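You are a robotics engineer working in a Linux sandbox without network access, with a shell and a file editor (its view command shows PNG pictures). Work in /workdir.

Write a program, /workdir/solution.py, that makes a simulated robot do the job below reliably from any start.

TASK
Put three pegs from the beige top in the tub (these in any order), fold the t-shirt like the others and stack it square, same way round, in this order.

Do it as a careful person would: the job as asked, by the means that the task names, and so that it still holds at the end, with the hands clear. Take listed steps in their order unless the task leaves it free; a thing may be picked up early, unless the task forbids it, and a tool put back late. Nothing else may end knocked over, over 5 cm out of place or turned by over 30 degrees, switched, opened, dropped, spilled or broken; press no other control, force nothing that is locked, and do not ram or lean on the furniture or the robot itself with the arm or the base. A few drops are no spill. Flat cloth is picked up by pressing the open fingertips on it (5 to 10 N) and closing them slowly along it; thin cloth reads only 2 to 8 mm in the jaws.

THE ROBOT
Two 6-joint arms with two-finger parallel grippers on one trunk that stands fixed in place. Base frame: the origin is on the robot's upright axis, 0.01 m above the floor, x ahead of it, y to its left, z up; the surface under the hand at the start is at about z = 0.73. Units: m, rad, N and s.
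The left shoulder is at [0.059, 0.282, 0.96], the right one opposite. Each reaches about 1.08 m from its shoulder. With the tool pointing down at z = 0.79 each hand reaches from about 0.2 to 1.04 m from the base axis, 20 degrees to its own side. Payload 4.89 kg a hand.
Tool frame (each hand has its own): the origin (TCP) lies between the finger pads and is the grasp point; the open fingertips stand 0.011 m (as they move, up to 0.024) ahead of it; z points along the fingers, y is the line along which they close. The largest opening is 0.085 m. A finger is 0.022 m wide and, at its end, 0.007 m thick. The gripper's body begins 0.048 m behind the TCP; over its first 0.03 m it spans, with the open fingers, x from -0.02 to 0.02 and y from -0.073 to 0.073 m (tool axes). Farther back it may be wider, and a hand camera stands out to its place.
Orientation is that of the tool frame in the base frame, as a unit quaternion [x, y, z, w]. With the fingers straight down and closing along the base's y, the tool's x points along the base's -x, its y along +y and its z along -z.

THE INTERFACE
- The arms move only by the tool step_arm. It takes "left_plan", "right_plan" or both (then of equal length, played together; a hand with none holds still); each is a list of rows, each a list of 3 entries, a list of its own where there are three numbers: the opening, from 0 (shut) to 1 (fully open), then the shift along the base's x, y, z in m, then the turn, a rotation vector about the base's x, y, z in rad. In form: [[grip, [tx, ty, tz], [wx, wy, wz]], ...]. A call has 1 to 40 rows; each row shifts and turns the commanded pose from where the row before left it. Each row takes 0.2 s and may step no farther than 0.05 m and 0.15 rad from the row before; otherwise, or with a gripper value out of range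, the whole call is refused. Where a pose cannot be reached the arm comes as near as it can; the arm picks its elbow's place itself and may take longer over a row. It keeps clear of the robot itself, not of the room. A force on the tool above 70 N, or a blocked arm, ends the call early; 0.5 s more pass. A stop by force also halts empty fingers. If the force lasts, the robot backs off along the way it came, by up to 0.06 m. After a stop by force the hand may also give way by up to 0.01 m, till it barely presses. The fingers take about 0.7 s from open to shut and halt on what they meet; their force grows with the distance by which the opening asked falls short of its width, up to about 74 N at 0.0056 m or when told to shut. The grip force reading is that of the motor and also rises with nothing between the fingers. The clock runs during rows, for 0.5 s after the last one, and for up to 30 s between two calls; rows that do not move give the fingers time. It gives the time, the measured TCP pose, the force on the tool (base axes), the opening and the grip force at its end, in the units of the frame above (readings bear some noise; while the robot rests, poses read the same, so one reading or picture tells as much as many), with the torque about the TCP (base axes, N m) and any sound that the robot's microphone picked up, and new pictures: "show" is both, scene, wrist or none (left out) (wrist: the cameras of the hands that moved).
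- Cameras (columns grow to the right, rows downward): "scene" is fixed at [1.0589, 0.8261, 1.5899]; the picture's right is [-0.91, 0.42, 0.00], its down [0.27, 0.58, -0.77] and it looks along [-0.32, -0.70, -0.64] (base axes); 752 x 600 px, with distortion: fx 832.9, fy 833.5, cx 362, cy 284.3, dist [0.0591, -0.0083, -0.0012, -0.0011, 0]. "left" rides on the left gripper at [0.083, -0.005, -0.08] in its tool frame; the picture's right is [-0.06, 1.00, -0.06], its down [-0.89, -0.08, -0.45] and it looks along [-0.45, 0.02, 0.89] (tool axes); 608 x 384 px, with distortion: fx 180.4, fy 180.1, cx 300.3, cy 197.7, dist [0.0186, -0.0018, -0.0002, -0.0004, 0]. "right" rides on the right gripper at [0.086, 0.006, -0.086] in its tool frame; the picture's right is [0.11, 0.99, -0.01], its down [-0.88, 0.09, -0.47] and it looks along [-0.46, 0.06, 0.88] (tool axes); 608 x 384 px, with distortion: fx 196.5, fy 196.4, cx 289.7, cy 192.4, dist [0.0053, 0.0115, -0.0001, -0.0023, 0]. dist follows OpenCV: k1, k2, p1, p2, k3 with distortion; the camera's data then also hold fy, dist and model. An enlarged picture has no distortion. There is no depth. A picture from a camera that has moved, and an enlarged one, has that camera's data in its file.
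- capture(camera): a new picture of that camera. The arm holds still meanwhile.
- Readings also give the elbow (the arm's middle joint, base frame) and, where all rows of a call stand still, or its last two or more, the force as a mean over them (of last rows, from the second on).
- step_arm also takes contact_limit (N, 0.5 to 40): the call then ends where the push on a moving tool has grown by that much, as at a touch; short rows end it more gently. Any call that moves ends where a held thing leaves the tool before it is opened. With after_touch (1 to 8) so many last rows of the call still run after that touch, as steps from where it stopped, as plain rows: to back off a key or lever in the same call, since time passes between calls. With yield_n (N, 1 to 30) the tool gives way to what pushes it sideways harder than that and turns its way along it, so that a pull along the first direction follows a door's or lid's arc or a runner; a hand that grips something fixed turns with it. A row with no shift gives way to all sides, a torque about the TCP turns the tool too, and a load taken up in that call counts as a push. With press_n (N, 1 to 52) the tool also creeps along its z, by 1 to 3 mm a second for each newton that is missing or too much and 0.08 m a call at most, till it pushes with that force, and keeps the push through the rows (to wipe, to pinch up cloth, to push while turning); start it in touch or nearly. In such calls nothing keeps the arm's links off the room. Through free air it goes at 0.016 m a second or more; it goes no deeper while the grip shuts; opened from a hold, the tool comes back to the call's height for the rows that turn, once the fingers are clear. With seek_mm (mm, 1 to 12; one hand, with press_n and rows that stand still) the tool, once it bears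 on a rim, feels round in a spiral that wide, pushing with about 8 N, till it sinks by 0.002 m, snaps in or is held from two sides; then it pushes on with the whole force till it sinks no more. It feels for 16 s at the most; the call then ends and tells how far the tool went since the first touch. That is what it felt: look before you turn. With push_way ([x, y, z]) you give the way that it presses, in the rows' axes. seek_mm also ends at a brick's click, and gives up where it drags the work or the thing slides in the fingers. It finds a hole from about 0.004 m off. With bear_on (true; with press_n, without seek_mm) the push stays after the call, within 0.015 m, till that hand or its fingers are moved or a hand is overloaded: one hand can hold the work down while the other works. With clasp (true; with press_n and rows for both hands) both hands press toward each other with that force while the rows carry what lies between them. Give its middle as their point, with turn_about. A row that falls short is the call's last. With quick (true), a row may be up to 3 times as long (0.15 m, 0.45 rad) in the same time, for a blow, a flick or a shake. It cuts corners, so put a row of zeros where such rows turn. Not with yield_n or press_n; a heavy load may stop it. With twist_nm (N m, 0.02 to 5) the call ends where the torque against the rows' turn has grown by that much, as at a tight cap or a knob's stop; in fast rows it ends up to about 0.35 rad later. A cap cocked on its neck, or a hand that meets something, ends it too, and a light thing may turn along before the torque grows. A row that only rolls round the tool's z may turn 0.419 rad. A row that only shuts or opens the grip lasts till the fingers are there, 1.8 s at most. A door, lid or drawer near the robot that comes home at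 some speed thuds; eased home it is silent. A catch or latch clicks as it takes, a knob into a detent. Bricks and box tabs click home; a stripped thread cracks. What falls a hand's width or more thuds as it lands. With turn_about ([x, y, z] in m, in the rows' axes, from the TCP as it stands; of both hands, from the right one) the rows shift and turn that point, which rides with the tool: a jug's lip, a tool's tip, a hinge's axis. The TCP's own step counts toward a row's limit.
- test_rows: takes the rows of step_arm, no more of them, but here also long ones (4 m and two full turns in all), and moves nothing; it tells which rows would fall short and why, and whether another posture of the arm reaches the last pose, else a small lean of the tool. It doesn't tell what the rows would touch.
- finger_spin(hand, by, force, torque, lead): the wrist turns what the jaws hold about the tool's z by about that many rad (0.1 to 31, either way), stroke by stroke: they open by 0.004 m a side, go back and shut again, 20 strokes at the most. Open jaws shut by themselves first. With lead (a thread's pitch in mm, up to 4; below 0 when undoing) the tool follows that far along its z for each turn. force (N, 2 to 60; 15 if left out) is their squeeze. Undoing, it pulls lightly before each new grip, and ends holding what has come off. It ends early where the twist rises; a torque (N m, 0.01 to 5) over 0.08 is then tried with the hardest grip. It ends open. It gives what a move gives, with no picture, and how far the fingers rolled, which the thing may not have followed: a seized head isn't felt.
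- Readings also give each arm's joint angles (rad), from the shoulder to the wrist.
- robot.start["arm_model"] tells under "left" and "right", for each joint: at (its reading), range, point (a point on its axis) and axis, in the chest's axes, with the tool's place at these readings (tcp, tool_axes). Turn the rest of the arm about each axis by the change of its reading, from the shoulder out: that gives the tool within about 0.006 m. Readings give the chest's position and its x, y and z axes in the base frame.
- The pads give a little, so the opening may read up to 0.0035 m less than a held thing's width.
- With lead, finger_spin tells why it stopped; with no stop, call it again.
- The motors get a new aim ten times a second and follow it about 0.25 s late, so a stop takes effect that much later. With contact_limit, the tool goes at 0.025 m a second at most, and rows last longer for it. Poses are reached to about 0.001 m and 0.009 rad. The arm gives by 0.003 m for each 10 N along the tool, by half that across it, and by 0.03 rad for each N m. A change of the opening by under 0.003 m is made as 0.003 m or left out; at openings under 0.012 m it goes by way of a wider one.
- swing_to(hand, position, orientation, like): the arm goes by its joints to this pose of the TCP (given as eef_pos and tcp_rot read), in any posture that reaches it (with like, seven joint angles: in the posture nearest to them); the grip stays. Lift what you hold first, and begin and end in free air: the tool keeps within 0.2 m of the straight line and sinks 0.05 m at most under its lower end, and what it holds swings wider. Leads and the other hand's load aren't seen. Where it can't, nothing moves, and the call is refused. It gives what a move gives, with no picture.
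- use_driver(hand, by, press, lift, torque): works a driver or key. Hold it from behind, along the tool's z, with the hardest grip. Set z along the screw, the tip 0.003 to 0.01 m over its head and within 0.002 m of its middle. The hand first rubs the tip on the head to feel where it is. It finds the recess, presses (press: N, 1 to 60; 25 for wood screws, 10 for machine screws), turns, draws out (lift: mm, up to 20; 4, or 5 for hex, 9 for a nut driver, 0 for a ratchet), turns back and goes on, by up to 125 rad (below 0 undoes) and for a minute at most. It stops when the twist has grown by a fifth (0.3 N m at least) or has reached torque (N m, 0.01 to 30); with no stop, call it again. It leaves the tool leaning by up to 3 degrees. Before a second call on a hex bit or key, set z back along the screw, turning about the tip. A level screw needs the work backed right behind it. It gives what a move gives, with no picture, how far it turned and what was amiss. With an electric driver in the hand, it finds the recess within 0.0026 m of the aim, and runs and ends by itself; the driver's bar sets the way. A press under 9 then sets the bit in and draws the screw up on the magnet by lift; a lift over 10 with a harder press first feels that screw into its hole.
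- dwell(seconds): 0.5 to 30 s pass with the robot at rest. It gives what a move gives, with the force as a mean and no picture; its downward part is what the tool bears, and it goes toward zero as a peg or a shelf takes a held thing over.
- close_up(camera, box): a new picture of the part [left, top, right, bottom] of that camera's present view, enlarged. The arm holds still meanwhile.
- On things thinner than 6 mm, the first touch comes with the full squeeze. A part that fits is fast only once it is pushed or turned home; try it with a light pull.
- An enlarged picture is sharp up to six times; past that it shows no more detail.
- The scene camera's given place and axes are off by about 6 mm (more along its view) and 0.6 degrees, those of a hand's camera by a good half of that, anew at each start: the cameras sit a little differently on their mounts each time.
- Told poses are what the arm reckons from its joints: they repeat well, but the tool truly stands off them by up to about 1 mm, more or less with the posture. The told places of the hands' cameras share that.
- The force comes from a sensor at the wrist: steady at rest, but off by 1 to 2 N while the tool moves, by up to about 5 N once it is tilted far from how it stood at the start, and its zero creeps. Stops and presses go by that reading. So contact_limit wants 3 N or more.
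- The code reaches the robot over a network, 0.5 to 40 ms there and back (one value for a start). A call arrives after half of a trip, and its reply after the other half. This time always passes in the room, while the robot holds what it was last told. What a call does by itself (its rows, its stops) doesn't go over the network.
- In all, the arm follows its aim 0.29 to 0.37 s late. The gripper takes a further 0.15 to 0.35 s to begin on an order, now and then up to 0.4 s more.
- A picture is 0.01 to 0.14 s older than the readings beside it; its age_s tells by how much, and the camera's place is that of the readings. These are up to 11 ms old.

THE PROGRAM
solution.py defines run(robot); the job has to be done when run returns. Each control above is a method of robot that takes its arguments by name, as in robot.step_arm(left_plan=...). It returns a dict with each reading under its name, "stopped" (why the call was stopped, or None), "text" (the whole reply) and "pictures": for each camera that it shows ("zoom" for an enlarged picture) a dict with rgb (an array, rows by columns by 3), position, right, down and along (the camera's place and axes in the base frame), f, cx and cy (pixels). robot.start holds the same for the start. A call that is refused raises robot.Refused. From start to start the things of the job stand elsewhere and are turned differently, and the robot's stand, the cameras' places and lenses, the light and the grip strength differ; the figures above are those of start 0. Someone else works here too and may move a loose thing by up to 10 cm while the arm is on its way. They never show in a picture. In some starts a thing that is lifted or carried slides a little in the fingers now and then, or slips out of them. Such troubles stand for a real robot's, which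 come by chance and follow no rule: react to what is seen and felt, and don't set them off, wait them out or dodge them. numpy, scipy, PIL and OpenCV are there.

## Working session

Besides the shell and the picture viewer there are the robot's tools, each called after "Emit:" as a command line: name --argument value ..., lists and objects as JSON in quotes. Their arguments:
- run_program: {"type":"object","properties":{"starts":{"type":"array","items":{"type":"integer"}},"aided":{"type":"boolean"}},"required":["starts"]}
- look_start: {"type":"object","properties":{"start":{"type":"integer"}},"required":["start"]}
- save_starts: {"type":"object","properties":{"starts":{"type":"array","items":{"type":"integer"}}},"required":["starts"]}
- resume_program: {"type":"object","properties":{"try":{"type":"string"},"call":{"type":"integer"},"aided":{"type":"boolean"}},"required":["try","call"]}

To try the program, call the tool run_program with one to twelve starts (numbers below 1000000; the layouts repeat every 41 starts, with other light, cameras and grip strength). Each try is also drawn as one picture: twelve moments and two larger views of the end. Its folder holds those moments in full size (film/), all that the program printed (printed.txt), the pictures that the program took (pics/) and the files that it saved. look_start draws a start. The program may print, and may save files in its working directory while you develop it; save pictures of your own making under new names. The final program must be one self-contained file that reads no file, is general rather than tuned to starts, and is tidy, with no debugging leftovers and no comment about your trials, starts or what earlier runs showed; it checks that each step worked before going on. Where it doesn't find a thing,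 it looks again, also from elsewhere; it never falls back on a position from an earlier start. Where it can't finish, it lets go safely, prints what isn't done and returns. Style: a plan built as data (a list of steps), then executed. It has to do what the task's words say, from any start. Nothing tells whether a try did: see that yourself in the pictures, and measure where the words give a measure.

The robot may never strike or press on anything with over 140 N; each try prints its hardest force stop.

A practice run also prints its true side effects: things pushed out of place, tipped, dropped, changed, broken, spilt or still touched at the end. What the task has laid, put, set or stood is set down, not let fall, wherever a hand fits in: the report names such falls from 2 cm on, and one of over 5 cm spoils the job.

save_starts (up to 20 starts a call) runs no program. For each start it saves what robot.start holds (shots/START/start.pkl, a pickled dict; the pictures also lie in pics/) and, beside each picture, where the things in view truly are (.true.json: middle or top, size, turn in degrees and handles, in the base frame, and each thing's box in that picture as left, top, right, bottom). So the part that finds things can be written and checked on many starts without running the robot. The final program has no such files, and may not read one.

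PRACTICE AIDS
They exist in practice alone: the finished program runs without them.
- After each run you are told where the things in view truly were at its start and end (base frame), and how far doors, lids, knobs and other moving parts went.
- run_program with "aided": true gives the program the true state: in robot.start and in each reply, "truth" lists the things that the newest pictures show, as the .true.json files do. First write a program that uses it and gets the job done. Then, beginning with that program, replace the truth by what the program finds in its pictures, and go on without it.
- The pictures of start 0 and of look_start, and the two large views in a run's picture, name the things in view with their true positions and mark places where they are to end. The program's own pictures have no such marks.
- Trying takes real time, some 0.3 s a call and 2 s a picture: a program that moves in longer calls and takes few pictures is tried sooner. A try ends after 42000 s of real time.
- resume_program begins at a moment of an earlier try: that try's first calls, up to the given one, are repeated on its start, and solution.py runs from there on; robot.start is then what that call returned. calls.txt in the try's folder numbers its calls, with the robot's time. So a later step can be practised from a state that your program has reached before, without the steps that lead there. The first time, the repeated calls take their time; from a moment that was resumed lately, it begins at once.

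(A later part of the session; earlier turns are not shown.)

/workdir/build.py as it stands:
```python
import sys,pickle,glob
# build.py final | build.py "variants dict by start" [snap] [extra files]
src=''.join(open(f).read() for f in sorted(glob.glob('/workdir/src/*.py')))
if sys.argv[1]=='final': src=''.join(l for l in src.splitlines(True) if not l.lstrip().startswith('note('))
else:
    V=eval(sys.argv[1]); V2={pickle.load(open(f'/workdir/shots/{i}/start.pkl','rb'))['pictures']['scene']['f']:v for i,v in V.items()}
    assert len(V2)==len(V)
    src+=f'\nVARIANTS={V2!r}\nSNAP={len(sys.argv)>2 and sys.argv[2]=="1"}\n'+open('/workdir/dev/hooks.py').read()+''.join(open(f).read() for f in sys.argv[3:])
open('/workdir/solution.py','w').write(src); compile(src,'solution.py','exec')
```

View /workdir/pics/m0.png

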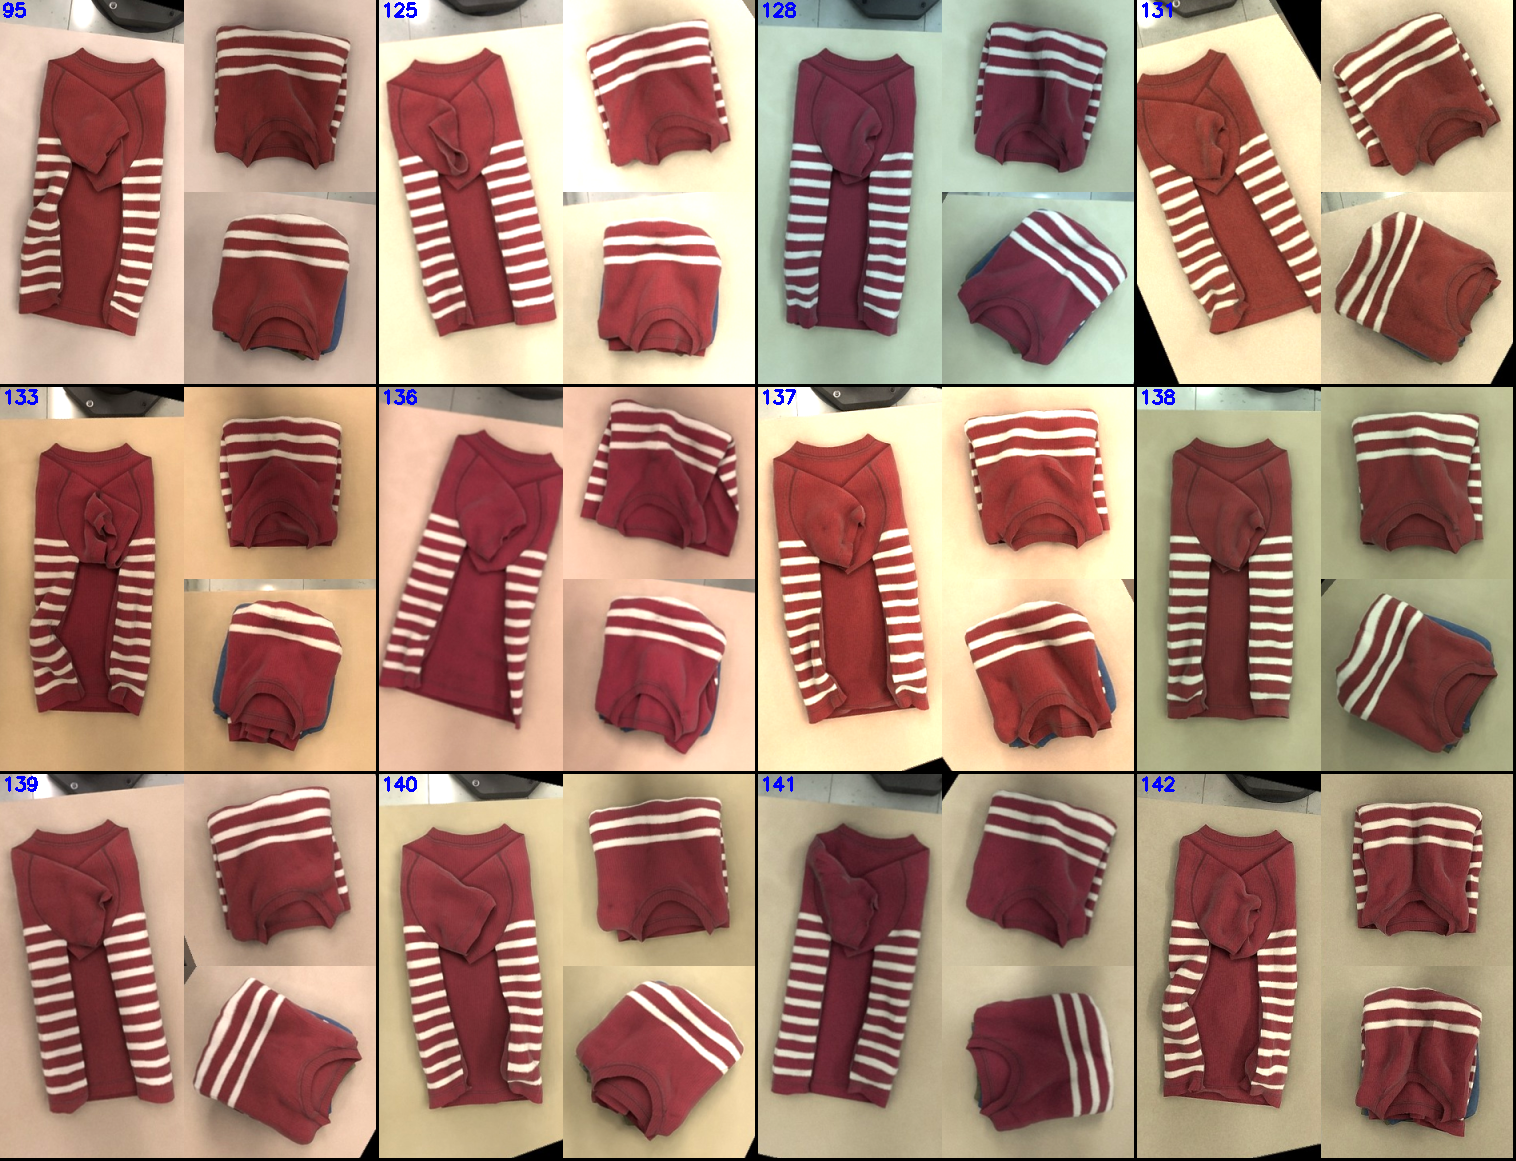

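```bash
cd /workdir && cp -r src old/src_096 && python3 build.py final && wc solution.py && awk 'length>110' solution.py | wc -l && sed -n 1,420p solution.py
```

```text
 1387  7853 68073 solution.py
0
"""Pegs into the tub, then the t-shirt folded like those on the pile and stacked on it.

The shirt lies face up, so it is first turned over by drawing it across the table's near
edge.  Its sides are folded onto its back and its collar is folded over to the hem, which
brings the chest to the top.  That packet is slid to the table's edge, taken by its fold
and laid on the pile, collar on collar.

A pose is [x, y, z, yaw, lean_x, lean_y]: the place of the shut fingertips, the hand's turn
about the vertical, and the way (length: the angle) that the fingers point off straight down.
"""
from collections import namedtuple
from itertools import combinations, product

import cv2
import numpy as np
from scipy import ndimage, optimize
from scipy.spatial.transform import Rotation

HANDS = ("left", "right")
SIDE = {"left": 1, "right": -1}
OTHER = {"left": "right", "right": "left"}
OPEN = 0.085        # widest gap of the jaws
FINGER = 0.022      # width of a finger
TIP = 0.023         # nearly shut fingertips stand this far ahead of the TCP
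ROW_TIME, ROW_TURN, MOST_ROWS = 0.2, 0.145, 40
UPPER_ARM = 0.425
WALL_MARGIN = 0.057  # least distance of the arm's joints from the table's end by the wall
STRETCH = 0.803     # most that is asked of upper arm and forearm together
EASY_STRETCH = STRETCH - 0.015
DOWN = Rotation.from_quat([0, 1, 0, 0])


class Trouble(Exception):
    """A step cannot be finished."""


# ---------------------------------------------------------------- geometry

def heading(angle):
    return np.array([np.cos(angle), np.sin(angle)])


def bearing(vector):
    return float(np.arctan2(vector[1], vector[0]))


def length(vector):
    return float(np.linalg.norm(vector))


def nearest_turn(angle, to, period=np.pi):
    """The angle, shifted by whole periods to lie nearest to another."""
    return to + (angle - to + period / 2) % period - period / 2


class Frame:
    """Axes on the table: u ahead, v to the left of it."""

    def __init__(self, origin, yaw):
        self.origin, self.yaw = np.array(origin[:2], float), float(yaw)
        self.u, self.v = heading(yaw), heading(yaw + np.pi / 2)

    def at(self, u, v):
        return self.origin + np.multiply.outer(u, self.u) + np.multiply.outer(v, self.v)

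    def world(self, points):
        points = np.asarray(points)
        return self.at(points[..., 0], points[..., 1])

    def local(self, points):
        return (np.asarray(points) - self.origin) @ np.array([self.u, self.v]).T

    def moved(self, u, v=0.0, turn=0.0):
        return Frame(self.at(u, v), self.yaw + turn)

    def box(self, u0, u1, v0, v1):
        return self.world([(u0, v0), (u1, v0), (u1, v1), (u0, v1)])


class Box(namedtuple("Box", "frame length width")):
    """A rectangle about its frame's origin, its length along u."""

    def corners(self, margin=0.0):
        u, v = self.length / 2 + margin, self.width / 2 + margin
        return self.frame.box(-u, u, -v, v)

    def border(self):
        return np.linspace(self.corners(), np.roll(self.corners(), 1, 0), 12).reshape(-1, 2)

    def near_end(self):
        return self.frame.moved(-self.length / 2)


def make_pose(xy, z, yaw, lean=(0.0, 0.0)):
    return np.array([xy[0], xy[1], z, yaw, lean[0], lean[1]], float)


def shifted(pose, xy=(0.0, 0.0), z=0.0):
    return pose + [xy[0], xy[1], z, 0, 0, 0]


def attitude(pose):
    lean = Rotation.from_rotvec([pose[5], -pose[4], 0])
    return lean * Rotation.from_rotvec([0, 0, pose[3]]) * DOWN


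def fingers_of(pose):
    return attitude(pose).apply([0, 0, 1])


def tcp_of(pose):
    return pose[:3] - TIP * fingers_of(pose)


def skimming(pose, gap, z):
    """The pose with the lowest corner of the fingertips at height z."""
    across, closing, _ = np.abs(attitude(pose).as_matrix()[2])
    return shifted(pose, z=z - pose[2] + FINGER / 2 * across + (gap / 2 + 0.007) * closing)


def pose_of(tcp, rotation):
    fingers = rotation.apply([0, 0, 1])
    lean = heading(bearing(fingers)) * np.arctan2(length(fingers[:2]), -fingers[2])
    upright = Rotation.from_rotvec([-lean[1], lean[0], 0]) * rotation
    tip = tcp + TIP * fingers
    return make_pose(tip, tip[2], bearing(upright.apply([-1, 0, 0])), lean)


def shoulder(hand):
    return np.array([0.06, SIDE[hand] * 0.42, 0.96])


def arm_shape(hand, tip, fingers):
    """The arm's pan, and how far out and up its forearm ends, for one or many fingertip places."""
    wrist = tip - (0.242 + TIP) * fingers - shoulder(hand)
    radius = np.maximum(np.hypot(wrist[..., 0], wrist[..., 1]), 0.14)
    pan = np.arctan2(wrist[..., 1], wrist[..., 0]) + SIDE[hand] * np.arcsin(0.133 / radius)
    link = np.cross(fingers, np.stack([-np.sin(pan), np.cos(pan), 0 * pan], -1))
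    joint = wrist - 0.1 * link / np.linalg.norm(link, axis=-1, keepdims=True)
    return pan, joint[..., 0] * np.cos(pan) + joint[..., 1] * np.sin(pan), joint[..., 2]


def stretch(hand, tip, fingers):
    return np.hypot(*arm_shape(hand, tip, fingers)[1:])


def pose_stretch(hand, pose):
    return float(stretch(hand, pose[:3], fingers_of(pose)))


def reaches(hand, pose):
    return pose_stretch(hand, pose) <= STRETCH


def leaned(hand, pose, way=None, most=0.8, span=STRETCH):
    """The pose with the fingers leaning outward (or along way) as far as reach calls for."""
    outward = heading(bearing(pose[:3] - shoulder(hand)))
    step = 0.02 * (outward if way is None else way * np.sign(way @ outward))
    pose, limit = pose.copy(), max(most + 0.02, length(pose[4:]))
    for _ in range(120):
        spent = way is not None and length(pose[4:]) >= most and pose[4:] @ step >= 0
        if spent or pose_stretch(hand, pose) <= span:
            break
        lean = pose[4:] + step
        pose[4:] = lean * limit / max(length(lean), limit)
    return pose


def handiest(poses_for):
    """The hand that reaches the first of its poses and stretches and leans least, and those poses."""
    def strain(hand):
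        poses = poses_for(hand)
        return (not reaches(hand, poses[0]),
                sum(pose_stretch(hand, pose) + 0.3 * length(pose[4:]) for pose in poses))

    hand = min(HANDS, key=strain)
    return hand, poses_for(hand)


# ---------------------------------------------------------------- seeing

# Half outline of the flat shirt: u runs from the collar's points to the hem.
SHIRT_LENGTH = 0.358
HALF_BODY = 0.135
CUFF_TOP, CUFF_BOTTOM = np.array([0.095, 0.218]), np.array([0.168, 0.173])
HALF_OUTLINE = np.array([(0.013, 0.0), (0.011, 0.03), (0.0, 0.048), (0.012, 0.064), CUFF_TOP,
                         CUFF_BOTTOM, (0.153, HALF_BODY), (SHIRT_LENGTH, HALF_BODY)])
OUTLINE = np.vstack([HALF_OUTLINE, HALF_OUTLINE[:0:-1] * [1, -1]])


def camera_axes(picture):
    return np.array([picture["right"], picture["down"], picture["along"]])


def rays_to(picture, xy, z):
    points = np.concatenate([xy, np.full(xy.shape[:-1] + (1,), z)], -1)
    return (points - picture["position"]) @ camera_axes(picture).T


def land(picture, rays, z):
    ways, eye = rays @ camera_axes(picture), picture["position"]
    return eye[:2] + ways[:, :2] * (z - eye[2]) / ways[:, 2:]


def match_views(one, other):
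    """Places of the same corners in two top views."""
    usable = one.on_table & other.on_table & ~(one.yellow | one.blue)
    usable = one.morph(usable, cv2.MORPH_ERODE, 0.04).astype(np.uint8)
    greys = [np.clip(170 * np.exp(view.light), 0, 255).astype(np.uint8) for view in (one, other)]
    greys = [np.where(one.on_table & other.on_table, grey, np.uint8(170)) for grey in greys]
    seeds = cv2.goodFeaturesToTrack(greys[0], 80, 0.12, 8, mask=usable, blockSize=7)
    if seeds is None:
        return np.zeros((0, 2)), np.zeros((0, 2))
    moved, found, _ = cv2.calcOpticalFlowPyrLK(*greys, seeds, None, winSize=(21, 21), maxLevel=3)
    good = (found[:, 0] > 0) & (np.linalg.norm(moved - seeds, axis=-1)[:, 0] * one.cell < 0.02)
    return tuple(one.corner + one.cell * cells[good, 0, ::-1] for cells in (seeds, moved))


class Mount:
    """A hand camera as it sits on the tool."""

    def __init__(self, picture, tcp, rotation):
        back = rotation.inv()
        self.place = back.apply(picture["position"] - tcp)
        self.axes = back.apply([picture["right"], picture["down"], picture["along"]])
        self.lens = {key: picture[key] for key in ("f", "fy", "cx", "cy")}
        self.rows, self.columns = picture["rgb"].shape[:2]
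        to_tips = np.array([0.014, 0, 0.026]) - self.place
        self.off_fingers = self.axes @ [to_tips[2], 0, -to_tips[0]]
        self.error = np.zeros(6)

    def corrected(self, picture, error=None):
        """The picture with the camera's shift and turn on its bracket taken out."""
        error = self.error if error is None else error
        axes = camera_axes(picture)
        right, down, along = Rotation.from_rotvec(error[3:]).as_matrix() @ axes
        return dict(picture, position=picture["position"] + error[:3] @ axes,
                    right=right, down=down, along=along)

    def calibrate(self, pictures, centre, z, table):
        """Finds the error that makes several pictures of flat things agree."""
        for _ in range(2):
            shots = [self.corrected(picture) for picture in pictures]
            views = [TopView(shot, self, centre, z, 0.2, table=table) for shot in shots]
            matches = []
            for a, b in combinations(range(len(views)), 2):
                places = match_views(views[a], views[b])
                matches.append([(pictures[i], rays_to(shots[i], xy, z)) for i, xy in zip((a, b), places)])

            def misfit(error):
                gaps = [error / ([0.004] * 3 + [0.007] * 3)]
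                for pair in matches:
                    one, other = (land(self.corrected(p, error), rays, z) for p, rays in pair)
                    gaps.append((one - other).ravel() / 0.001)
                return np.concatenate(gaps)

            self.error = optimize.least_squares(misfit, self.error, loss="soft_l1", x_scale=0.003).x
        if length(self.error[:3]) > 0.025 or length(self.error[3:]) > 0.04:
            self.error = np.zeros(6)

    def shows(self, rays, margin):
        """Which rays (camera axes) are in the picture and clear of the fingers."""
        depth = np.maximum(rays[..., 2], 1e-6)
        column = self.lens["cx"] + self.lens["f"] * rays[..., 0] / depth
        row = self.lens["cy"] + self.lens["fy"] * rays[..., 1] / depth
        return ((column > margin) & (column < self.columns - margin) & (row > margin)
                & (row < self.rows - margin) & (rays @ self.off_fingers > 0))


class TopView:
    """A hand camera's picture laid out on a level plane, with its colours sorted."""

    def __init__(self, picture, mount, centre, z, half=0.35, cell=0.001, table=None):
        self.cell, self.z, self.eye = cell, z, picture["position"]
        self.corner = np.asarray(centre[:2]) - half
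        count = int(2 * half / cell)
        self.xy = self.corner + cell * np.stack(np.indices((count, count)), -1)
        rays = rays_to(picture, self.xy, z)
        column, row = self._pixels(picture, rays)
        rows, columns = picture["rgb"].shape[:2]
        self.seen = (mount.shows(rays, -30) & (column > 1) & (column < columns - 2)
                     & (row > 1) & (row < rows - 2))
        self.rgb = cv2.remap(picture["rgb"], column, row, cv2.INTER_CUBIC)
        self.log = np.log(cv2.GaussianBlur(self.rgb.astype(np.float32), (0, 0), 0.8) + 4)
        self.on_table = self.seen & (table.local(self.xy)[..., 0] > 0 if table
                                     else self.xy[..., 0] > 0.68)
        self._sort_colours()

    @staticmethod
    def _pixels(picture, rays):
        depth = np.maximum(rays[..., 2], 0.02)
        x, y = rays[..., 0] / depth, rays[..., 1] / depth
        k1, k2, p1, p2, k3 = picture.get("dist", np.zeros(5))
        r2 = x * x + y * y
        radial = 1 + r2 * (k1 + r2 * (k2 + r2 * k3))
        x, y = (x * radial + 2 * p1 * x * y + p2 * (r2 + 2 * x * x),
                y * radial + p1 * (r2 + 2 * y * y) + 2 * p2 * x * y)
        column = picture["cx"] + picture["f"] * x
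        row = picture["cy"] + picture.get("fy", picture["f"]) * y
        return column.clip(-9, 9e3).astype(np.float32), row.clip(-9, 9e3).astype(np.float32)

    def _sort_colours(self):
        """Colours are taken relative to the table's, which cancels the camera's cast."""
        light = self.log[..., 1]
        warm, cool = self.log[..., 0] - light, self.log[..., 2] - light
        plain = self.on_table & (np.abs(warm - 0.1) < 0.3) & (np.abs(cool + 0.2) < 0.35)
        plain = plain if plain.sum() > 50 else np.ones_like(plain)
        plain &= light > np.percentile(light[plain], 90) - 0.5
        self.warm, self.cool, self.light = (c - np.median(c[plain]) for c in (warm, cool, light))
        self.red = self.seen & (self.warm > 0.28) & (self.cool > -0.08)
        self.blue = self.seen & (self.cool - self.warm > 0.42) & (self.warm < -0.1) & (self.light > -1.5)
        self.yellow = self.seen & (self.cool < -0.5) & (self.light > -0.8)

    def disc(self, diameter):
        size = int(diameter / self.cell) | 1
        return cv2.getStructuringElement(cv2.MORPH_ELLIPSE, (size, size))

    def morph(self, mask, operation, diameter):
        return cv2.morphologyEx(mask.astype(np.uint8), operation, self.disc(diameter)) > 0

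    def area(self, mask):
        return float(mask.sum()) * self.cell ** 2

    def largest(self, mask, least_area):
        labels, count = ndimage.label(mask)
        if count:
            blob = labels == 1 + np.argmax(np.bincount(labels.ravel())[1:])
            if self.area(blob) >= least_area:
                return ndimage.binary_fill_holes(blob)
        return None

    def whole(self, blob):
        """Whether the picture shows the blob with table all round it."""
        if blob is None or blob[[0, -1]].any() or blob[:, [0, -1]].any():
            return False
        return not (self.morph(blob, cv2.MORPH_DILATE, 0.006) & ~self.seen).any()

    def outline(self, blob):
        contours, _ = cv2.findContours(blob.astype(np.uint8), cv2.RETR_EXTERNAL, cv2.CHAIN_APPROX_NONE)
        return self.corner + self.cell * max(contours, key=len)[:, 0, ::-1]

    def inside(self, polygon):
        mask = np.zeros(self.seen.shape, np.uint8)
        cells = np.round((polygon - self.corner) / self.cell).astype(np.int32)
        return cv2.fillPoly(mask, [cells[:, ::-1].copy()], 1) > 0

    def sample(self, image, points):
        cells = np.moveaxis((np.asarray(points) - self.corner) / self.cell, -1, 0)
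        return ndimage.map_coordinates(image.astype(np.float32), cells, order=1)

    def peak(self, image):
        return self.xy[np.unravel_index(image.argmax(), image.shape)]

    def bare(self):
        bare = (np.abs(self.warm) < 0.12) & (np.abs(self.cool) < 0.12) & (self.light > -0.6)
        return self.morph(bare & self.on_table, cv2.MORPH_CLOSE, 0.003)

    def shirt(self):
        """The shirt's red cloth together with the white stripes between."""
        red = self.morph(self.red, cv2.MORPH_OPEN, 0.004)
        return self.largest(self.morph(red, cv2.MORPH_CLOSE, 0.018), 0.008)

    def pile(self):
        return self.largest(self.morph(self.blue & self.on_table, cv2.MORPH_OPEN, 0.006), 0.008)

    def tub(self):
        """The hull of the yellow, since pegs may hide parts of it."""
        yellow = self.morph(self.yellow & self.on_table, cv2.MORPH_OPEN, 0.006)
        if self.area(yellow) < 0.002:
            return None
        yellow &= self.cool < 0.7 * np.median(self.cool[yellow])
        blob = self.largest(self.morph(yellow, cv2.MORPH_OPEN, 0.004), 0.002)
        return None if blob is None else self.hull(blob)

    def hull(self, blob):
        corners = cv2.convexHull(np.argwhere(blob).astype(np.int32))[:, 0]
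        return self.inside(self.corner + self.cell * corners)


def fit_box(points, yaw):
    """The smallest rectangle round the points, its u axis the one nearest to yaw."""
    angle = cv2.minAreaRect((points * 1000).astype(np.float32))[2]
    axes = Frame((0, 0), nearest_turn(np.radians(angle), yaw, np.pi / 2))
    return bounding_box(points, axes.yaw)


def bounding_box(points, yaw):
    axes = Frame((0, 0), yaw)
    low, high = axes.local(points).min(0), axes.local(points).max(0)
    return Box(Frame(axes.world((low + high) / 2), yaw), *(high - low))


def find_bars(view, wood, where):
    """Peg-shaped bars in a map of how wooden each cell looks (0 to 1), best first."""
    wood = np.where(where, wood, 0).astype(np.float32)
    reach = int(0.04 / view.cell)
    offsets = view.cell * (np.stack(np.indices((2 * reach + 1,) * 2), -1) - reach)
    yaws = np.radians(np.arange(0, 180, 10))
    scores = []
    for yaw in yaws:
        along, across = np.abs(np.moveaxis(Frame((0, 0), yaw).local(offsets), -1, 0))
        core = (along < 0.033) & (across < 0.0055)
        flanks = (along < 0.033) & (across > 0.008) & (across < 0.013)
        scores.append(cv2.filter2D(wood, -1, core / core.sum() - 0.5 * flanks / flanks.sum()))
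    best, which = np.max(scores, 0), np.argmax(scores, 0)
    bars = []
    while best.max() > 0.33:
        cell = np.unravel_index(best.argmax(), best.shape)
        frame = Frame(view.xy[cell], yaws[which[cell]])
        best[cell] = 0
        for _ in range(3):
            local = frame.local(view.xy)
            body = (np.abs(local) < [0.048, 0.011]).all(-1) & (wood > 0.4)
            if body.sum() < 20:
                break
            points = view.xy[body]
            frame = Frame(points.mean(0), bearing(np.linalg.eigh(np.cov(points.T))[1][:, 1]))
            ends = np.percentile(frame.local(points)[:, 0], [0.5, 99.5])
            frame = Frame(frame.at(ends.mean(), 0), frame.yaw)
        else:
```

```bash
cd /workdir && sed -n 420,880p solution.py
```

```text
        else:
            unbroken = np.diff(np.sort(frame.local(points)[:, 0])).max() < 0.008
            if unbroken and 0.05 < ends[1] - ends[0] < 0.09:
                bars.append(frame)
                wood[body] = 0
        best[(np.abs(frame.local(view.xy)) < [0.05, 0.011]).all(-1)] = 0
    return bars


def find_table_edge(view, guess, depth, turns):
    """The plainest straight step of colour behind a frame whose u points onto the table."""
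    along = np.arange(-0.25, 0.25, 0.005)
    back = np.arange(-depth, 0.0, 0.002)
    cloth = view.morph(view.red, cv2.MORPH_DILATE, 0.012)
    cloth |= view.morph(view.blue & view.on_table, cv2.MORPH_DILATE, 0.04)
    best = (0.0, None)
    for turn in turns:
        frame = guess.moved(0, 0, turn)
        points = frame.at(*np.meshgrid(back, along, indexing="ij"))
        usable = view.sample(view.seen & ~cloth, points) > 0.99
        colour = np.stack([view.sample(c, points) for c in (view.light, 3 * view.warm, 3 * view.cool)], -1)
        step = np.linalg.norm(colour[4:] - colour[:-4], axis=-1)
        score = (np.minimum(step, 0.3) * (usable[4:] & usable[:-4])).mean(1)
        score = ndimage.gaussian_filter1d(score, 1.5)
        if score.max() > best[0]:
            best = (score.max(), frame.moved(back[2 + score.argmax()]))
    return best[1] if best[0] > 0.08 else None


def fit_shirt(view, blob, yaw):
    """Where the flat shirt's outline best agrees with the blob's; the sleeves count for little."""
    closed = np.vstack([OUTLINE, OUTLINE[:1]])
    marks = np.vstack([np.linspace(a, b, int(length(b - a) / 0.006) + 1, endpoint=False)
                       for a, b in zip(closed, closed[1:])])
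    weight = np.where(marks[:, 0] > 0.17, 1.0, 0.15)
    distance = view.cell * (ndimage.distance_transform_edt(blob) - ndimage.distance_transform_edt(~blob))
    distance = distance.astype(np.float32)
    middle = np.array([0.18, 0.0])

    def misfit(state, scale):
        gaps = view.sample(distance, Frame(state, state[2]).world(marks - middle))
        return float(weight @ (gaps ** 2 / (gaps ** 2 + scale ** 2)))

    fits = []
    for turn in (-0.4, -0.2, 0.0, 0.2, 0.4):
        state = np.append(view.xy[blob].mean(0), yaw + turn)
        for scale in (0.02, 0.005):
            simplex = state + np.vstack([np.zeros(3), np.diag([scale, scale, 5 * scale])])
            state = optimize.minimize(misfit, state, (scale,), "Nelder-Mead", options={
                "initial_simplex": simplex, "xatol": 3e-4, "fatol": 0.02}).x
        fits.append((misfit(state, 0.005), tuple(state)))
    state = min(fits)[1]
    return Frame(Frame(state, state[2]).world(-middle), state[2])


def find_pegs(view, tub):
    """The pegs that lie on the table outside the tub."""
    wood = np.clip((view.warm - view.cool - 0.1) / 0.22, 0, 1) * (view.cool < -0.02)
    solid = view.tub()
    if solid is not None:
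        near_tub = view.morph(solid, cv2.MORPH_DILATE, 0.008)
    else:
        patches = view.morph(view.yellow, cv2.MORPH_OPEN, 0.02)
        near_tub = view.inside(tub.corners(0.002)) | view.morph(patches, cv2.MORPH_DILATE, 0.008)
    return find_bars(view, wood, view.on_table & ~near_tub)


def find_springs(view, tub):
    """The pegs in the tub, known by their steel springs, which are as pale as the table."""
    rgb = cv2.GaussianBlur(view.rgb.astype(np.float32), (0, 0), 1.5)
    pale = rgb[..., 2] / (rgb[..., 1] + 1)
    floor = view.inside(tub.corners(-0.014))
    pale -= np.median(pale[view.inside(tub.corners(-0.003)) & ~floor])
    pale = floor * pale / np.median(pale[view.on_table & ~view.yellow])
    springs, least = [], max(0.6, 0.75 * pale.max())
    while pale.max() > least:
        springs.append(view.peak(pale))
        pale[view.inside(Frame(springs[-1], tub.frame.yaw).box(-0.009, 0.009, -0.04, 0.04))] = 0
    return np.reshape(springs, (-1, 2))


def spans(edge, stations):
    """Least and greatest v of an outline at each u."""
    slices = [edge[np.abs(edge[:, 0] - u) < np.abs(edge[:, 0] - u).min() + 0.004, 1] for u in stations]
    return np.array([(v.min(), v.max()) for v in slices])


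def fit_folded(points, yaw):
    """The rectangle of a folded garment, laid midway between its long sides."""
    for _ in range(2):
        box = bounding_box(points, yaw)
        stations = box.length * np.linspace(-0.33, 0.33, 12)
        sides = spans(box.frame.local(points), stations)
        slope, offset = np.polyfit(stations, sides.mean(1), 1)
        yaw += slope
    return Box(box.frame.moved(0, offset, slope), box.length, np.ptp(sides, axis=1).mean())


def fit_pile(view, blob):
    """The top shirt of the pile; u runs from its fold to its collar, known by the notch."""
    points = view.outline(blob)
    first = fit_box(points, 0.0).frame.yaw

    def notch(box):
        u, v = box.frame.local(points).T
        tips = [u[(side * v > 0.03) & (side * v < 0.06)].max() for side in (1, -1)]
        return np.mean(tips) - u[np.abs(v) < 0.02].max() + 0.2 * (box.length - box.width)

    rough = max((bounding_box(points, nearest_turn(first + k * np.pi / 2, 0, 2 * np.pi))
                 for k in range(4)), key=notch)
    return fit_folded(points, rough.frame.yaw)


# ---------------------------------------------------------------- the arms

class Arms:
    """Moves the hands through poses and takes pictures with their cameras."""

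    def __init__(self, robot):
        self.robot, self.reading = robot, robot.start
        self.asked_gap = {hand: min(self.gap(hand), OPEN) for hand in HANDS}
        self.mounts = {hand: Mount(self.raw_picture(hand), *self.tool(hand)) for hand in HANDS}
        self.fence = None       # the table's end by the wall; u points away from the wall

    def tool(self, hand):
        return (np.array(self.reading[hand + "_eef_pos"]),
                Rotation.from_quat(self.reading[hand + "_tcp_rot"]))

    def pose(self, hand):
        return pose_of(*self.tool(hand))

    def gap(self, hand):
        return self.reading[hand + "_finger_gap"]

    def squeeze(self, hand):
        return self.reading[hand + "_grip_force"]

    def raw_picture(self, hand):
        return self.robot.capture(camera=hand)["pictures"][hand]

    def picture(self, hand, around=None, z=None):
        """What a hand's camera sees, enlarged round some points if they are given."""
        mount = self.mounts[hand]
        if around is None:
            return mount.corrected(self.raw_picture(hand))
        tcp, rotation = self.tool(hand)
        points = np.column_stack([around, np.full(len(around), z)])
        rays = (rotation.inv().apply(points - tcp) - mount.place) @ mount.axes.T
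        pixels = mount.lens["f"] * rays[:, :2] / rays[:, 2:] + [mount.lens["cx"], mount.lens["cy"]]
        full = np.array([mount.columns, mount.rows])
        share = max(((np.ptp(pixels, axis=0) + 24) / full).max(), 0.25)
        if share > 0.85:
            return mount.corrected(self.raw_picture(hand))
        low = np.clip((pixels.min(0) + pixels.max(0) - share * full) / 2, 0, (1 - share) * full)
        box = [int(edge) for edge in (*low, *(low + share * full))]
        return mount.corrected(self.robot.close_up(camera=hand, box=box)["pictures"]["zoom"])

    def _play(self, rows, **options):
        """Plays rows; tells whether a touch that was asked for ended them."""
        self.reading = self.robot.step_arm(**{hand + "_plan": rows[hand] for hand in rows}, **options)
        reason = self.reading["stopped"] or ""
        touched = "as was asked" in reason
        if reason and not touched and "left the tool" not in reason:
            raise Trouble("an arm met something in its way")
        return touched

    def _row(self, hand, shift=(0, 0, 0), turn=(0, 0, 0)):
        return [float(np.clip(self.asked_gap[hand] / OPEN, 0, 1)),
                [float(x) for x in shift], [float(x) for x in turn]]

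    def _rows(self, hand, track):
        return [self._row(hand, tcp_of(b) - tcp_of(a), (attitude(b) * attitude(a).inv()).as_rotvec())
                for a, b in zip(track, track[1:])]

    def clear_of_wall(self, hand, tip, fingers):
        pan, out, _ = arm_shape(hand, tip, fingers)
        outermost = shoulder(hand)[:2] + (np.maximum(out, UPPER_ARM) * heading(pan)).T
        return self.fence is None or self.fence.local(outermost)[..., 0] > WALL_MARGIN

    def can_follow(self, hand, poses):
        if not all(self.clear_of_wall(hand, pose[:3], fingers_of(pose)) for pose in poses):
            return False
        rows = self._rows(hand, [*np.linspace(self.pose(hand), poses[0], 6), *poses[1:]])
        return "fall short" not in self.robot.test_rows(**{hand + "_plan": rows})["text"]

    def follow(self, paths, speed=0.22, gap=None, **options):
        """Takes the hands in step through their poses; tells whether a touch ended the move."""
        hands, goals = list(paths), np.array(list(zip(*paths.values())))
        if gap is not None:
            self.asked_gap.update({hand: gap for hand in hands})
        while len(goals):
            track, legs = [np.array([self.pose(hand) for hand in hands])], [0]
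            for leg, goal in enumerate(goals):
                shift = max(length(way[:3]) for way in goal - track[-1])
                turn = max(abs(way[3]) + length(way[4:]) for way in goal - track[-1])
                count = 1 + int(max(shift / (speed * ROW_TIME), turn / ROW_TURN))
                track.extend(np.linspace(track[-1], goal, count + 1)[1:])
                legs += [leg] * (count - 1) + [leg + 1]
            track = np.array(track[:MOST_ROWS + 1])
            rows = {hand: self._rows(hand, track[:, i]) for i, hand in enumerate(hands)}
            if self._play(rows, **options):
                return True
            off = np.linalg.norm(track[..., :3] - [self.pose(hand)[:3] for hand in hands], axis=-1).max(1)
            if self.reading["stopped"]:     # what was held is gone: the move goes on
                goals = goals[legs[off.argmin()]:]
            elif off[-1] > 0.012:           # a pose is out of reach: on to the next one
                goals = goals[legs[max(off.argmin() - 1, 0)] + 1:]
            else:
                goals = goals[legs[len(track) - 1]:]
        return False

    def move(self, hand, *poses, **options):
        return self.follow({hand: poses}, **options)

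    def set_jaws(self, hands, gap):
        self.asked_gap.update({hand: gap for hand in hands})
        self._play({hand: [self._row(hand)] for hand in hands})

    def open_while_moving(self, hand, pose, gap):
        """Opens the jaws in step with a short move, so that one finger can stay where it is."""
        rows = [self._row(hand), *self._rows(hand, np.linspace(self.pose(hand), pose, 7))]
        for index, row in enumerate(rows):
            row[0] = min((index + 2) / len(rows), 1.0) * gap / OPEN
        self.asked_gap[hand] = gap
        self._play({hand: rows})

    def press_and_shut(self, hands, force, toward):
        """Presses the open fingertips down; the finger on one side stays put and the other comes to it."""
        rows = {}
        for hand in hands:
            rows[hand] = [self._row(hand)] * 5
            opening = self.asked_gap[hand]
            gaps, step = np.linspace(opening, 0, int(opening / 0.006) + 2, retstep=True)
            for gap in gaps[1:]:
                self.asked_gap[hand] = gap
                rows[hand].append(self._row(hand, (*(-step / 2 * toward), 0)))
            rows[hand] += [self._row(hand)] * 5
        self._play(rows, press_n=force, push_way=[0, 0, -1])

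    def travel(self, hand, pose, clear_z, gap=None):
        """Takes one hand to a pose by a way no lower than clear_z, the other standing aside."""
        self.park(OTHER[hand], clear_z)
        self._hop(hand, pose, clear_z, gap)

    def park(self, hand, clear_z):
        rest = make_pose((0.5, {"left": 0.46, "right": -0.4}[hand]), 1.06, -SIDE[hand] * 0.8)
        if length(self.pose(hand)[:3] - rest[:3]) > 0.02:
            self._hop(hand, rest, clear_z, None)

    def _hop(self, hand, pose, clear_z, gap):
        ends = (self.pose(hand), pose)
        raised = [leaned(hand, shifted(end, z=clear_z - end[2])) for end in ends if end[2] < clear_z - 0.005]
        self.move(hand, *raised, pose, gap=gap)

    def viewpoint(self, points, z, hands=HANDS, above=None, yaws=None, lowest=0.2):
        """The hand and pose from which all points show, as nearly from above as can be."""
        middle = np.mean(points, 0)
        above = middle if above is None else above
        rings = np.vstack([middle + share * (points - middle) for share in (1, 0.87, 0.74)])
        targets = np.column_stack([rings, np.full(len(rings), z)])
        best = (np.inf, None, None)
        for hand in hands:
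            mount = self.mounts[hand]
            toward = Frame(above, bearing(above - shoulder(hand)[:2]))
            back, aside, height = (grid.ravel() for grid in np.meshgrid(
                np.arange(-0.03, 0.31, 0.03), [-0.05, 0, 0.05], np.arange(lowest, 0.58, 0.035)))
            eyes = np.column_stack([toward.at(-back, aside), z + height])
            price = 2 * np.hypot(back, aside) / height + height
            now = self.pose(hand)
            for yaw, out, over in product(np.radians(np.arange(-120, 121, 30)) if yaws is None else yaws,
                                          (-0.15, 0, 0.15, 0.3, 0.45), (-0.17, 0, 0.17)):
                lean = out * toward.u + over * toward.v
                tool = attitude(make_pose((0, 0), 0, yaw, lean)).as_matrix()
                tips = eyes + tool @ ([0, 0, TIP] - mount.place)
                hidden = ~mount.shows((targets - eyes[:, None]) @ tool @ mount.axes.T, 10)
                cost = (price + 3 * hidden.sum(1) + 0.2 * np.linalg.norm(tips - now[:3], axis=1)
                        + 0.03 * abs(yaw - now[3]) + 0.1 * length(lean))
                cost[~((stretch(hand, tips, tool[:, 2]) < STRETCH - 0.01) & (tips[:, 2] > z + 0.085)
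                       & self.clear_of_wall(hand, tips, tool[:, 2]))] = np.inf
                if cost.min() < best[0]:
                    tip = tips[cost.argmin()]
                    best = (cost.min(), hand, make_pose(tip, tip[2], yaw, lean))
        if best[1] is None:
            raise Trouble("no hand can get a view of the work")
        return best[1:]


# ---------------------------------------------------------------- the job

PEGS = 3
TUB_HEIGHT = 0.03
PILE_HEIGHT = 0.036
HEM_GRIP = HALF_BODY - 0.02     # each hand holds the hem this far from its middle
CUFF_GRIP = 0.118               # a cuff is taken this far down the shirt, near its top corner
OPEN_CUFF = 0.193               # an open sleeve reaches at least this far from the middle
SLIDE_OFF = 0.035               # opened fingers slide this far to leave the hem
OVERHANG = 0.046                # the folded shirt is slid this far over the table's edge
PARTED = 0.05                   # the jaws part this far to leave it on the pile


class Job:
    """What is known of the table and the things on it, and the steps of the work."""

    def __init__(self, robot):
        self.arms = Arms(robot)
        self.z = 0.74           # the table's height, until it has been felt
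        self.table = None       # origin on the near edge, u across the table
        self.shirt_at = None    # the middle of the shirt while it lies face up
        self.tub = None
        self.pile = None
        self.lie = None         # how the shirt lies: origin at its collar or fold, u to its hem
        self.packet = None      # the folded shirt

    # ------------------------------------------------------------ looking

    def travel(self, hand, pose, gap=None):
        self.arms.travel(hand, pose, self.z + 0.09, gap)

    def view(self, hand, points, height, zoom=True):
        """A top view of the region round the points, taken from where the hand is."""
        z, centre = self.z + height, (points.min(0) + points.max(0)) / 2
        picture = self.arms.picture(hand, points if zoom else None, z)
        half = np.ptp(points, axis=0).max() / 2 + 0.1
        return TopView(picture, self.arms.mounts[hand], centre, z, half, table=self.table)

    def look(self, points, height=0.003, zoom=True, **wishes):
        """The same, taken from above the points."""
        hand, pose = self.arms.viewpoint(points, self.z + height, **wishes)
        self.travel(hand, pose)
        return self.view(hand, points, height, zoom)

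    def find(self, thing, points, height=0.003, **wishes):
        """Looks till a thing shows whole: first where it is expected, then round about."""
        middle = points.mean(0)
        elsewhere = [Frame(middle, 0).box(-0.2, 0.2, y - 0.25, y + 0.25) for y in (0, 0.2, -0.2)]
        for attempt in range(6):
            view = self.look(points, height, zoom=attempt == 0, **wishes)
            blob = getattr(view, thing)()
            if view.whole(blob):
                return view, blob
            wishes = {"hands": wishes.get("hands", HANDS)}
            if blob is not None:
                points = bounding_box(view.xy[blob], 0.0).corners(0.05)
            elif elsewhere:
                points = elsewhere.pop(0)
        raise Trouble(f"the {thing} cannot be seen")

    def find_tub(self, near, **wishes):
        region = Frame(near, self.table.yaw).box(-0.1, 0.1, -0.1, 0.1)
        view, blob = self.find("tub", region, TUB_HEIGHT, **wishes)
        self.tub = fit_box(view.outline(blob), self.tub.frame.yaw if self.tub else self.table.yaw)
        return view

    def find_pile(self, near):
        region = Frame(near, self.table.yaw).box(-0.14, 0.14, -0.14, 0.14)
        self.pile = fit_pile(*self.find("pile", region, PILE_HEIGHT - 0.006, hands=("right",)))

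    def find_edge(self, guess, depth, turns, above):
        region = guess.box(-depth, 0.02, -0.22, 0.22)
        for rise in (0.26, 0.34, 0.42):
            view = self.look(region, 0, zoom=False, above=above, lowest=rise)
            edge = find_table_edge(view, guess, depth, turns)
            if edge:
                return edge
        raise Trouble("the table's edge cannot be seen")

    def survey(self):
        """Finds the table's edges and height, trues the cameras and finds tub and pile."""
        ahead = Frame((0.83, self.arms.pose("right")[1] + 0.08), 0)
        view, blob = self.find("shirt", ahead.box(-0.26, 0.24, -0.3, 0.3))
        self.shirt_at = view.xy[blob].mean(0)
        hem = Frame((view.xy[blob][:, 0].min(), self.shirt_at[1]), 0)
        turns = np.radians(np.arange(-25, 25.1, 0.5))
        self.table = self.find_edge(hem.moved(0.06), 0.2, turns, hem.at(0.04, 0))
        self.feel_table()
        for hand in HANDS:
            self.true_camera(hand)
        self.table = self.find_edge(self.table.moved(0.04), 0.1, turns / 5, self.table.at(0.04, 0))
        by_wall = self.table.moved(0.25, -0.42, np.pi / 2)
        self.arms.fence = self.find_edge(by_wall, 0.3, [0], self.table.at(0.2, -0.2))
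        self.find_pile(self.shirt_at - 0.32 * self.table.v)
        self.find_tub(self.shirt_at + 0.29 * self.table.v)

    def feel_table(self):
        """Touches a bare spot to learn the table's height."""
        view = self.look(self.table.box(0, 0.2, 0, 0.36), zoom=False)
        room = ndimage.distance_transform_edt(view.bare()) * view.cell
        detour = np.linalg.norm(view.xy - self.table.at(0.05, 0.2), axis=-1)
        spot = view.peak(np.minimum(room, 0.045) - 0.1 * detour)
        hand, (pose,) = handiest(lambda hand: [make_pose(spot, self.z + 0.035, 0)])
        self.travel(hand, pose, gap=0.0)
        if not self.arms.move(hand, shifted(pose, z=-0.07), speed=0.02, contact_limit=4):
            raise Trouble("the table was not felt")
        self.z = self.arms.pose(hand)[2] - 0.001

    def true_camera(self, hand):
        """Looks at one place from four sides to learn how the camera really sits."""
        centre = self.table.at(0.1, 0.08 if hand == "left" else -0.02)
        region = Frame(centre, self.table.yaw).box(-0.07, 0.07, -0.11, 0.11)
        pictures = []
        for yaw, lowest in ((-1.6, 0.24), (-0.5, 0.38), (0.5, 0.2), (1.6, 0.3)):
            self.travel(*self.arms.viewpoint(region, self.z, (hand,), yaws=[yaw * SIDE[hand]], lowest=lowest))
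            pictures.append(self.arms.raw_picture(hand))
        self.arms.mounts[hand].calibrate(pictures, centre, self.z + 0.005, self.table)

    # ------------------------------------------------------------ pegs

    def stow_pegs(self):
        """Lays pegs side by side in the tub till all three show in it."""
        laid = 0
        for _ in range(10):
            inside = find_springs(self.find_tub(self.tub.frame.origin), self.tub)
            if min(laid, len(inside)) >= PEGS:
                return
            peg = self.loose_peg()
            if peg is None:
                break
            hand = min(HANDS, key=lambda hand: max(length(place - shoulder(hand)[:2])
                                                   for place in (peg.origin, self.tub.frame.origin)))
            taken = self.tub.frame.local(inside)[:, 0]
            slot = max((0.021, 0.0, -0.021), key=lambda u: np.abs(taken - u).min(initial=0.014))
            if self.take_peg(hand, peg) and self.lay_peg(hand, slot):
                laid += 1
        if peg or max(laid, len(inside)) < PEGS:
            raise Trouble("not all three pegs are in the tub")

    def loose_peg(self):
        """Looks the table over, beginning at the tub, till a peg shows."""
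        beside = self.table.moved(0, self.table.local(self.tub.frame.origin)[1])
        for u, v in ((0.1, -0.08), (0.1, 0.08), (0.28, -0.14), (0.3, 0.08), (0.1, -0.28), (0.3, -0.32)):
            view = self.look(beside.moved(u, v).box(-0.11, 0.11, -0.13, 0.13), 0.008)
            pegs = [peg for peg in find_pegs(view, self.tub) if beside.local(peg.origin)[1] < 0.22]
            if pegs:
                return max(pegs, key=lambda peg: length(peg.origin - self.tub.frame.origin))
        return None

    def peg_pose(self, hand, xy, height, yaw):
        yaw = nearest_turn(yaw, -SIDE[hand] * 0.9)
        pose = leaned(hand, make_pose(xy, self.z + 0.06, yaw), heading(yaw), most=0.3)
        pose[2] = self.z + height + FINGER / 2 * np.sin(length(pose[4:]))
        return leaned(hand, pose)

    def take_peg(self, hand, peg):
        """Looks again from close above, then takes the peg; tells whether it is held."""
        for _ in range(3):
            over = leaned(hand, shifted(self.peg_pose(hand, peg.origin, 0, peg.yaw), z=0.09))
            self.travel(hand, over, gap=0.026)
            bars = find_pegs(self.view(hand, peg.box(-0.06, 0.06, -0.08, 0.08), 0.008), self.tub)
            if not bars:
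                return False
            expected = peg.origin
            peg = min(bars, key=lambda bar: length(bar.origin - expected))
            if length(peg.origin - expected) < 0.008:
                break
        if self.jaw_room(peg) < 0.009 and self.jaw_room(peg.moved(0, 0, np.pi / 2)) > OPEN / 2:
            self.draw_peg_clear(hand, peg)
            return False
        grasp = self.peg_pose(hand, peg.origin, 0.003, peg.yaw)
        self.shut_on_peg(hand, grasp, np.clip(2 * self.jaw_room(peg) - 0.006, 0.019, 0.026), 0.007)
        self.arms.move(hand, leaned(hand, shifted(grasp, z=0.042)), speed=0.12)
        return self.holds_peg(hand)
```

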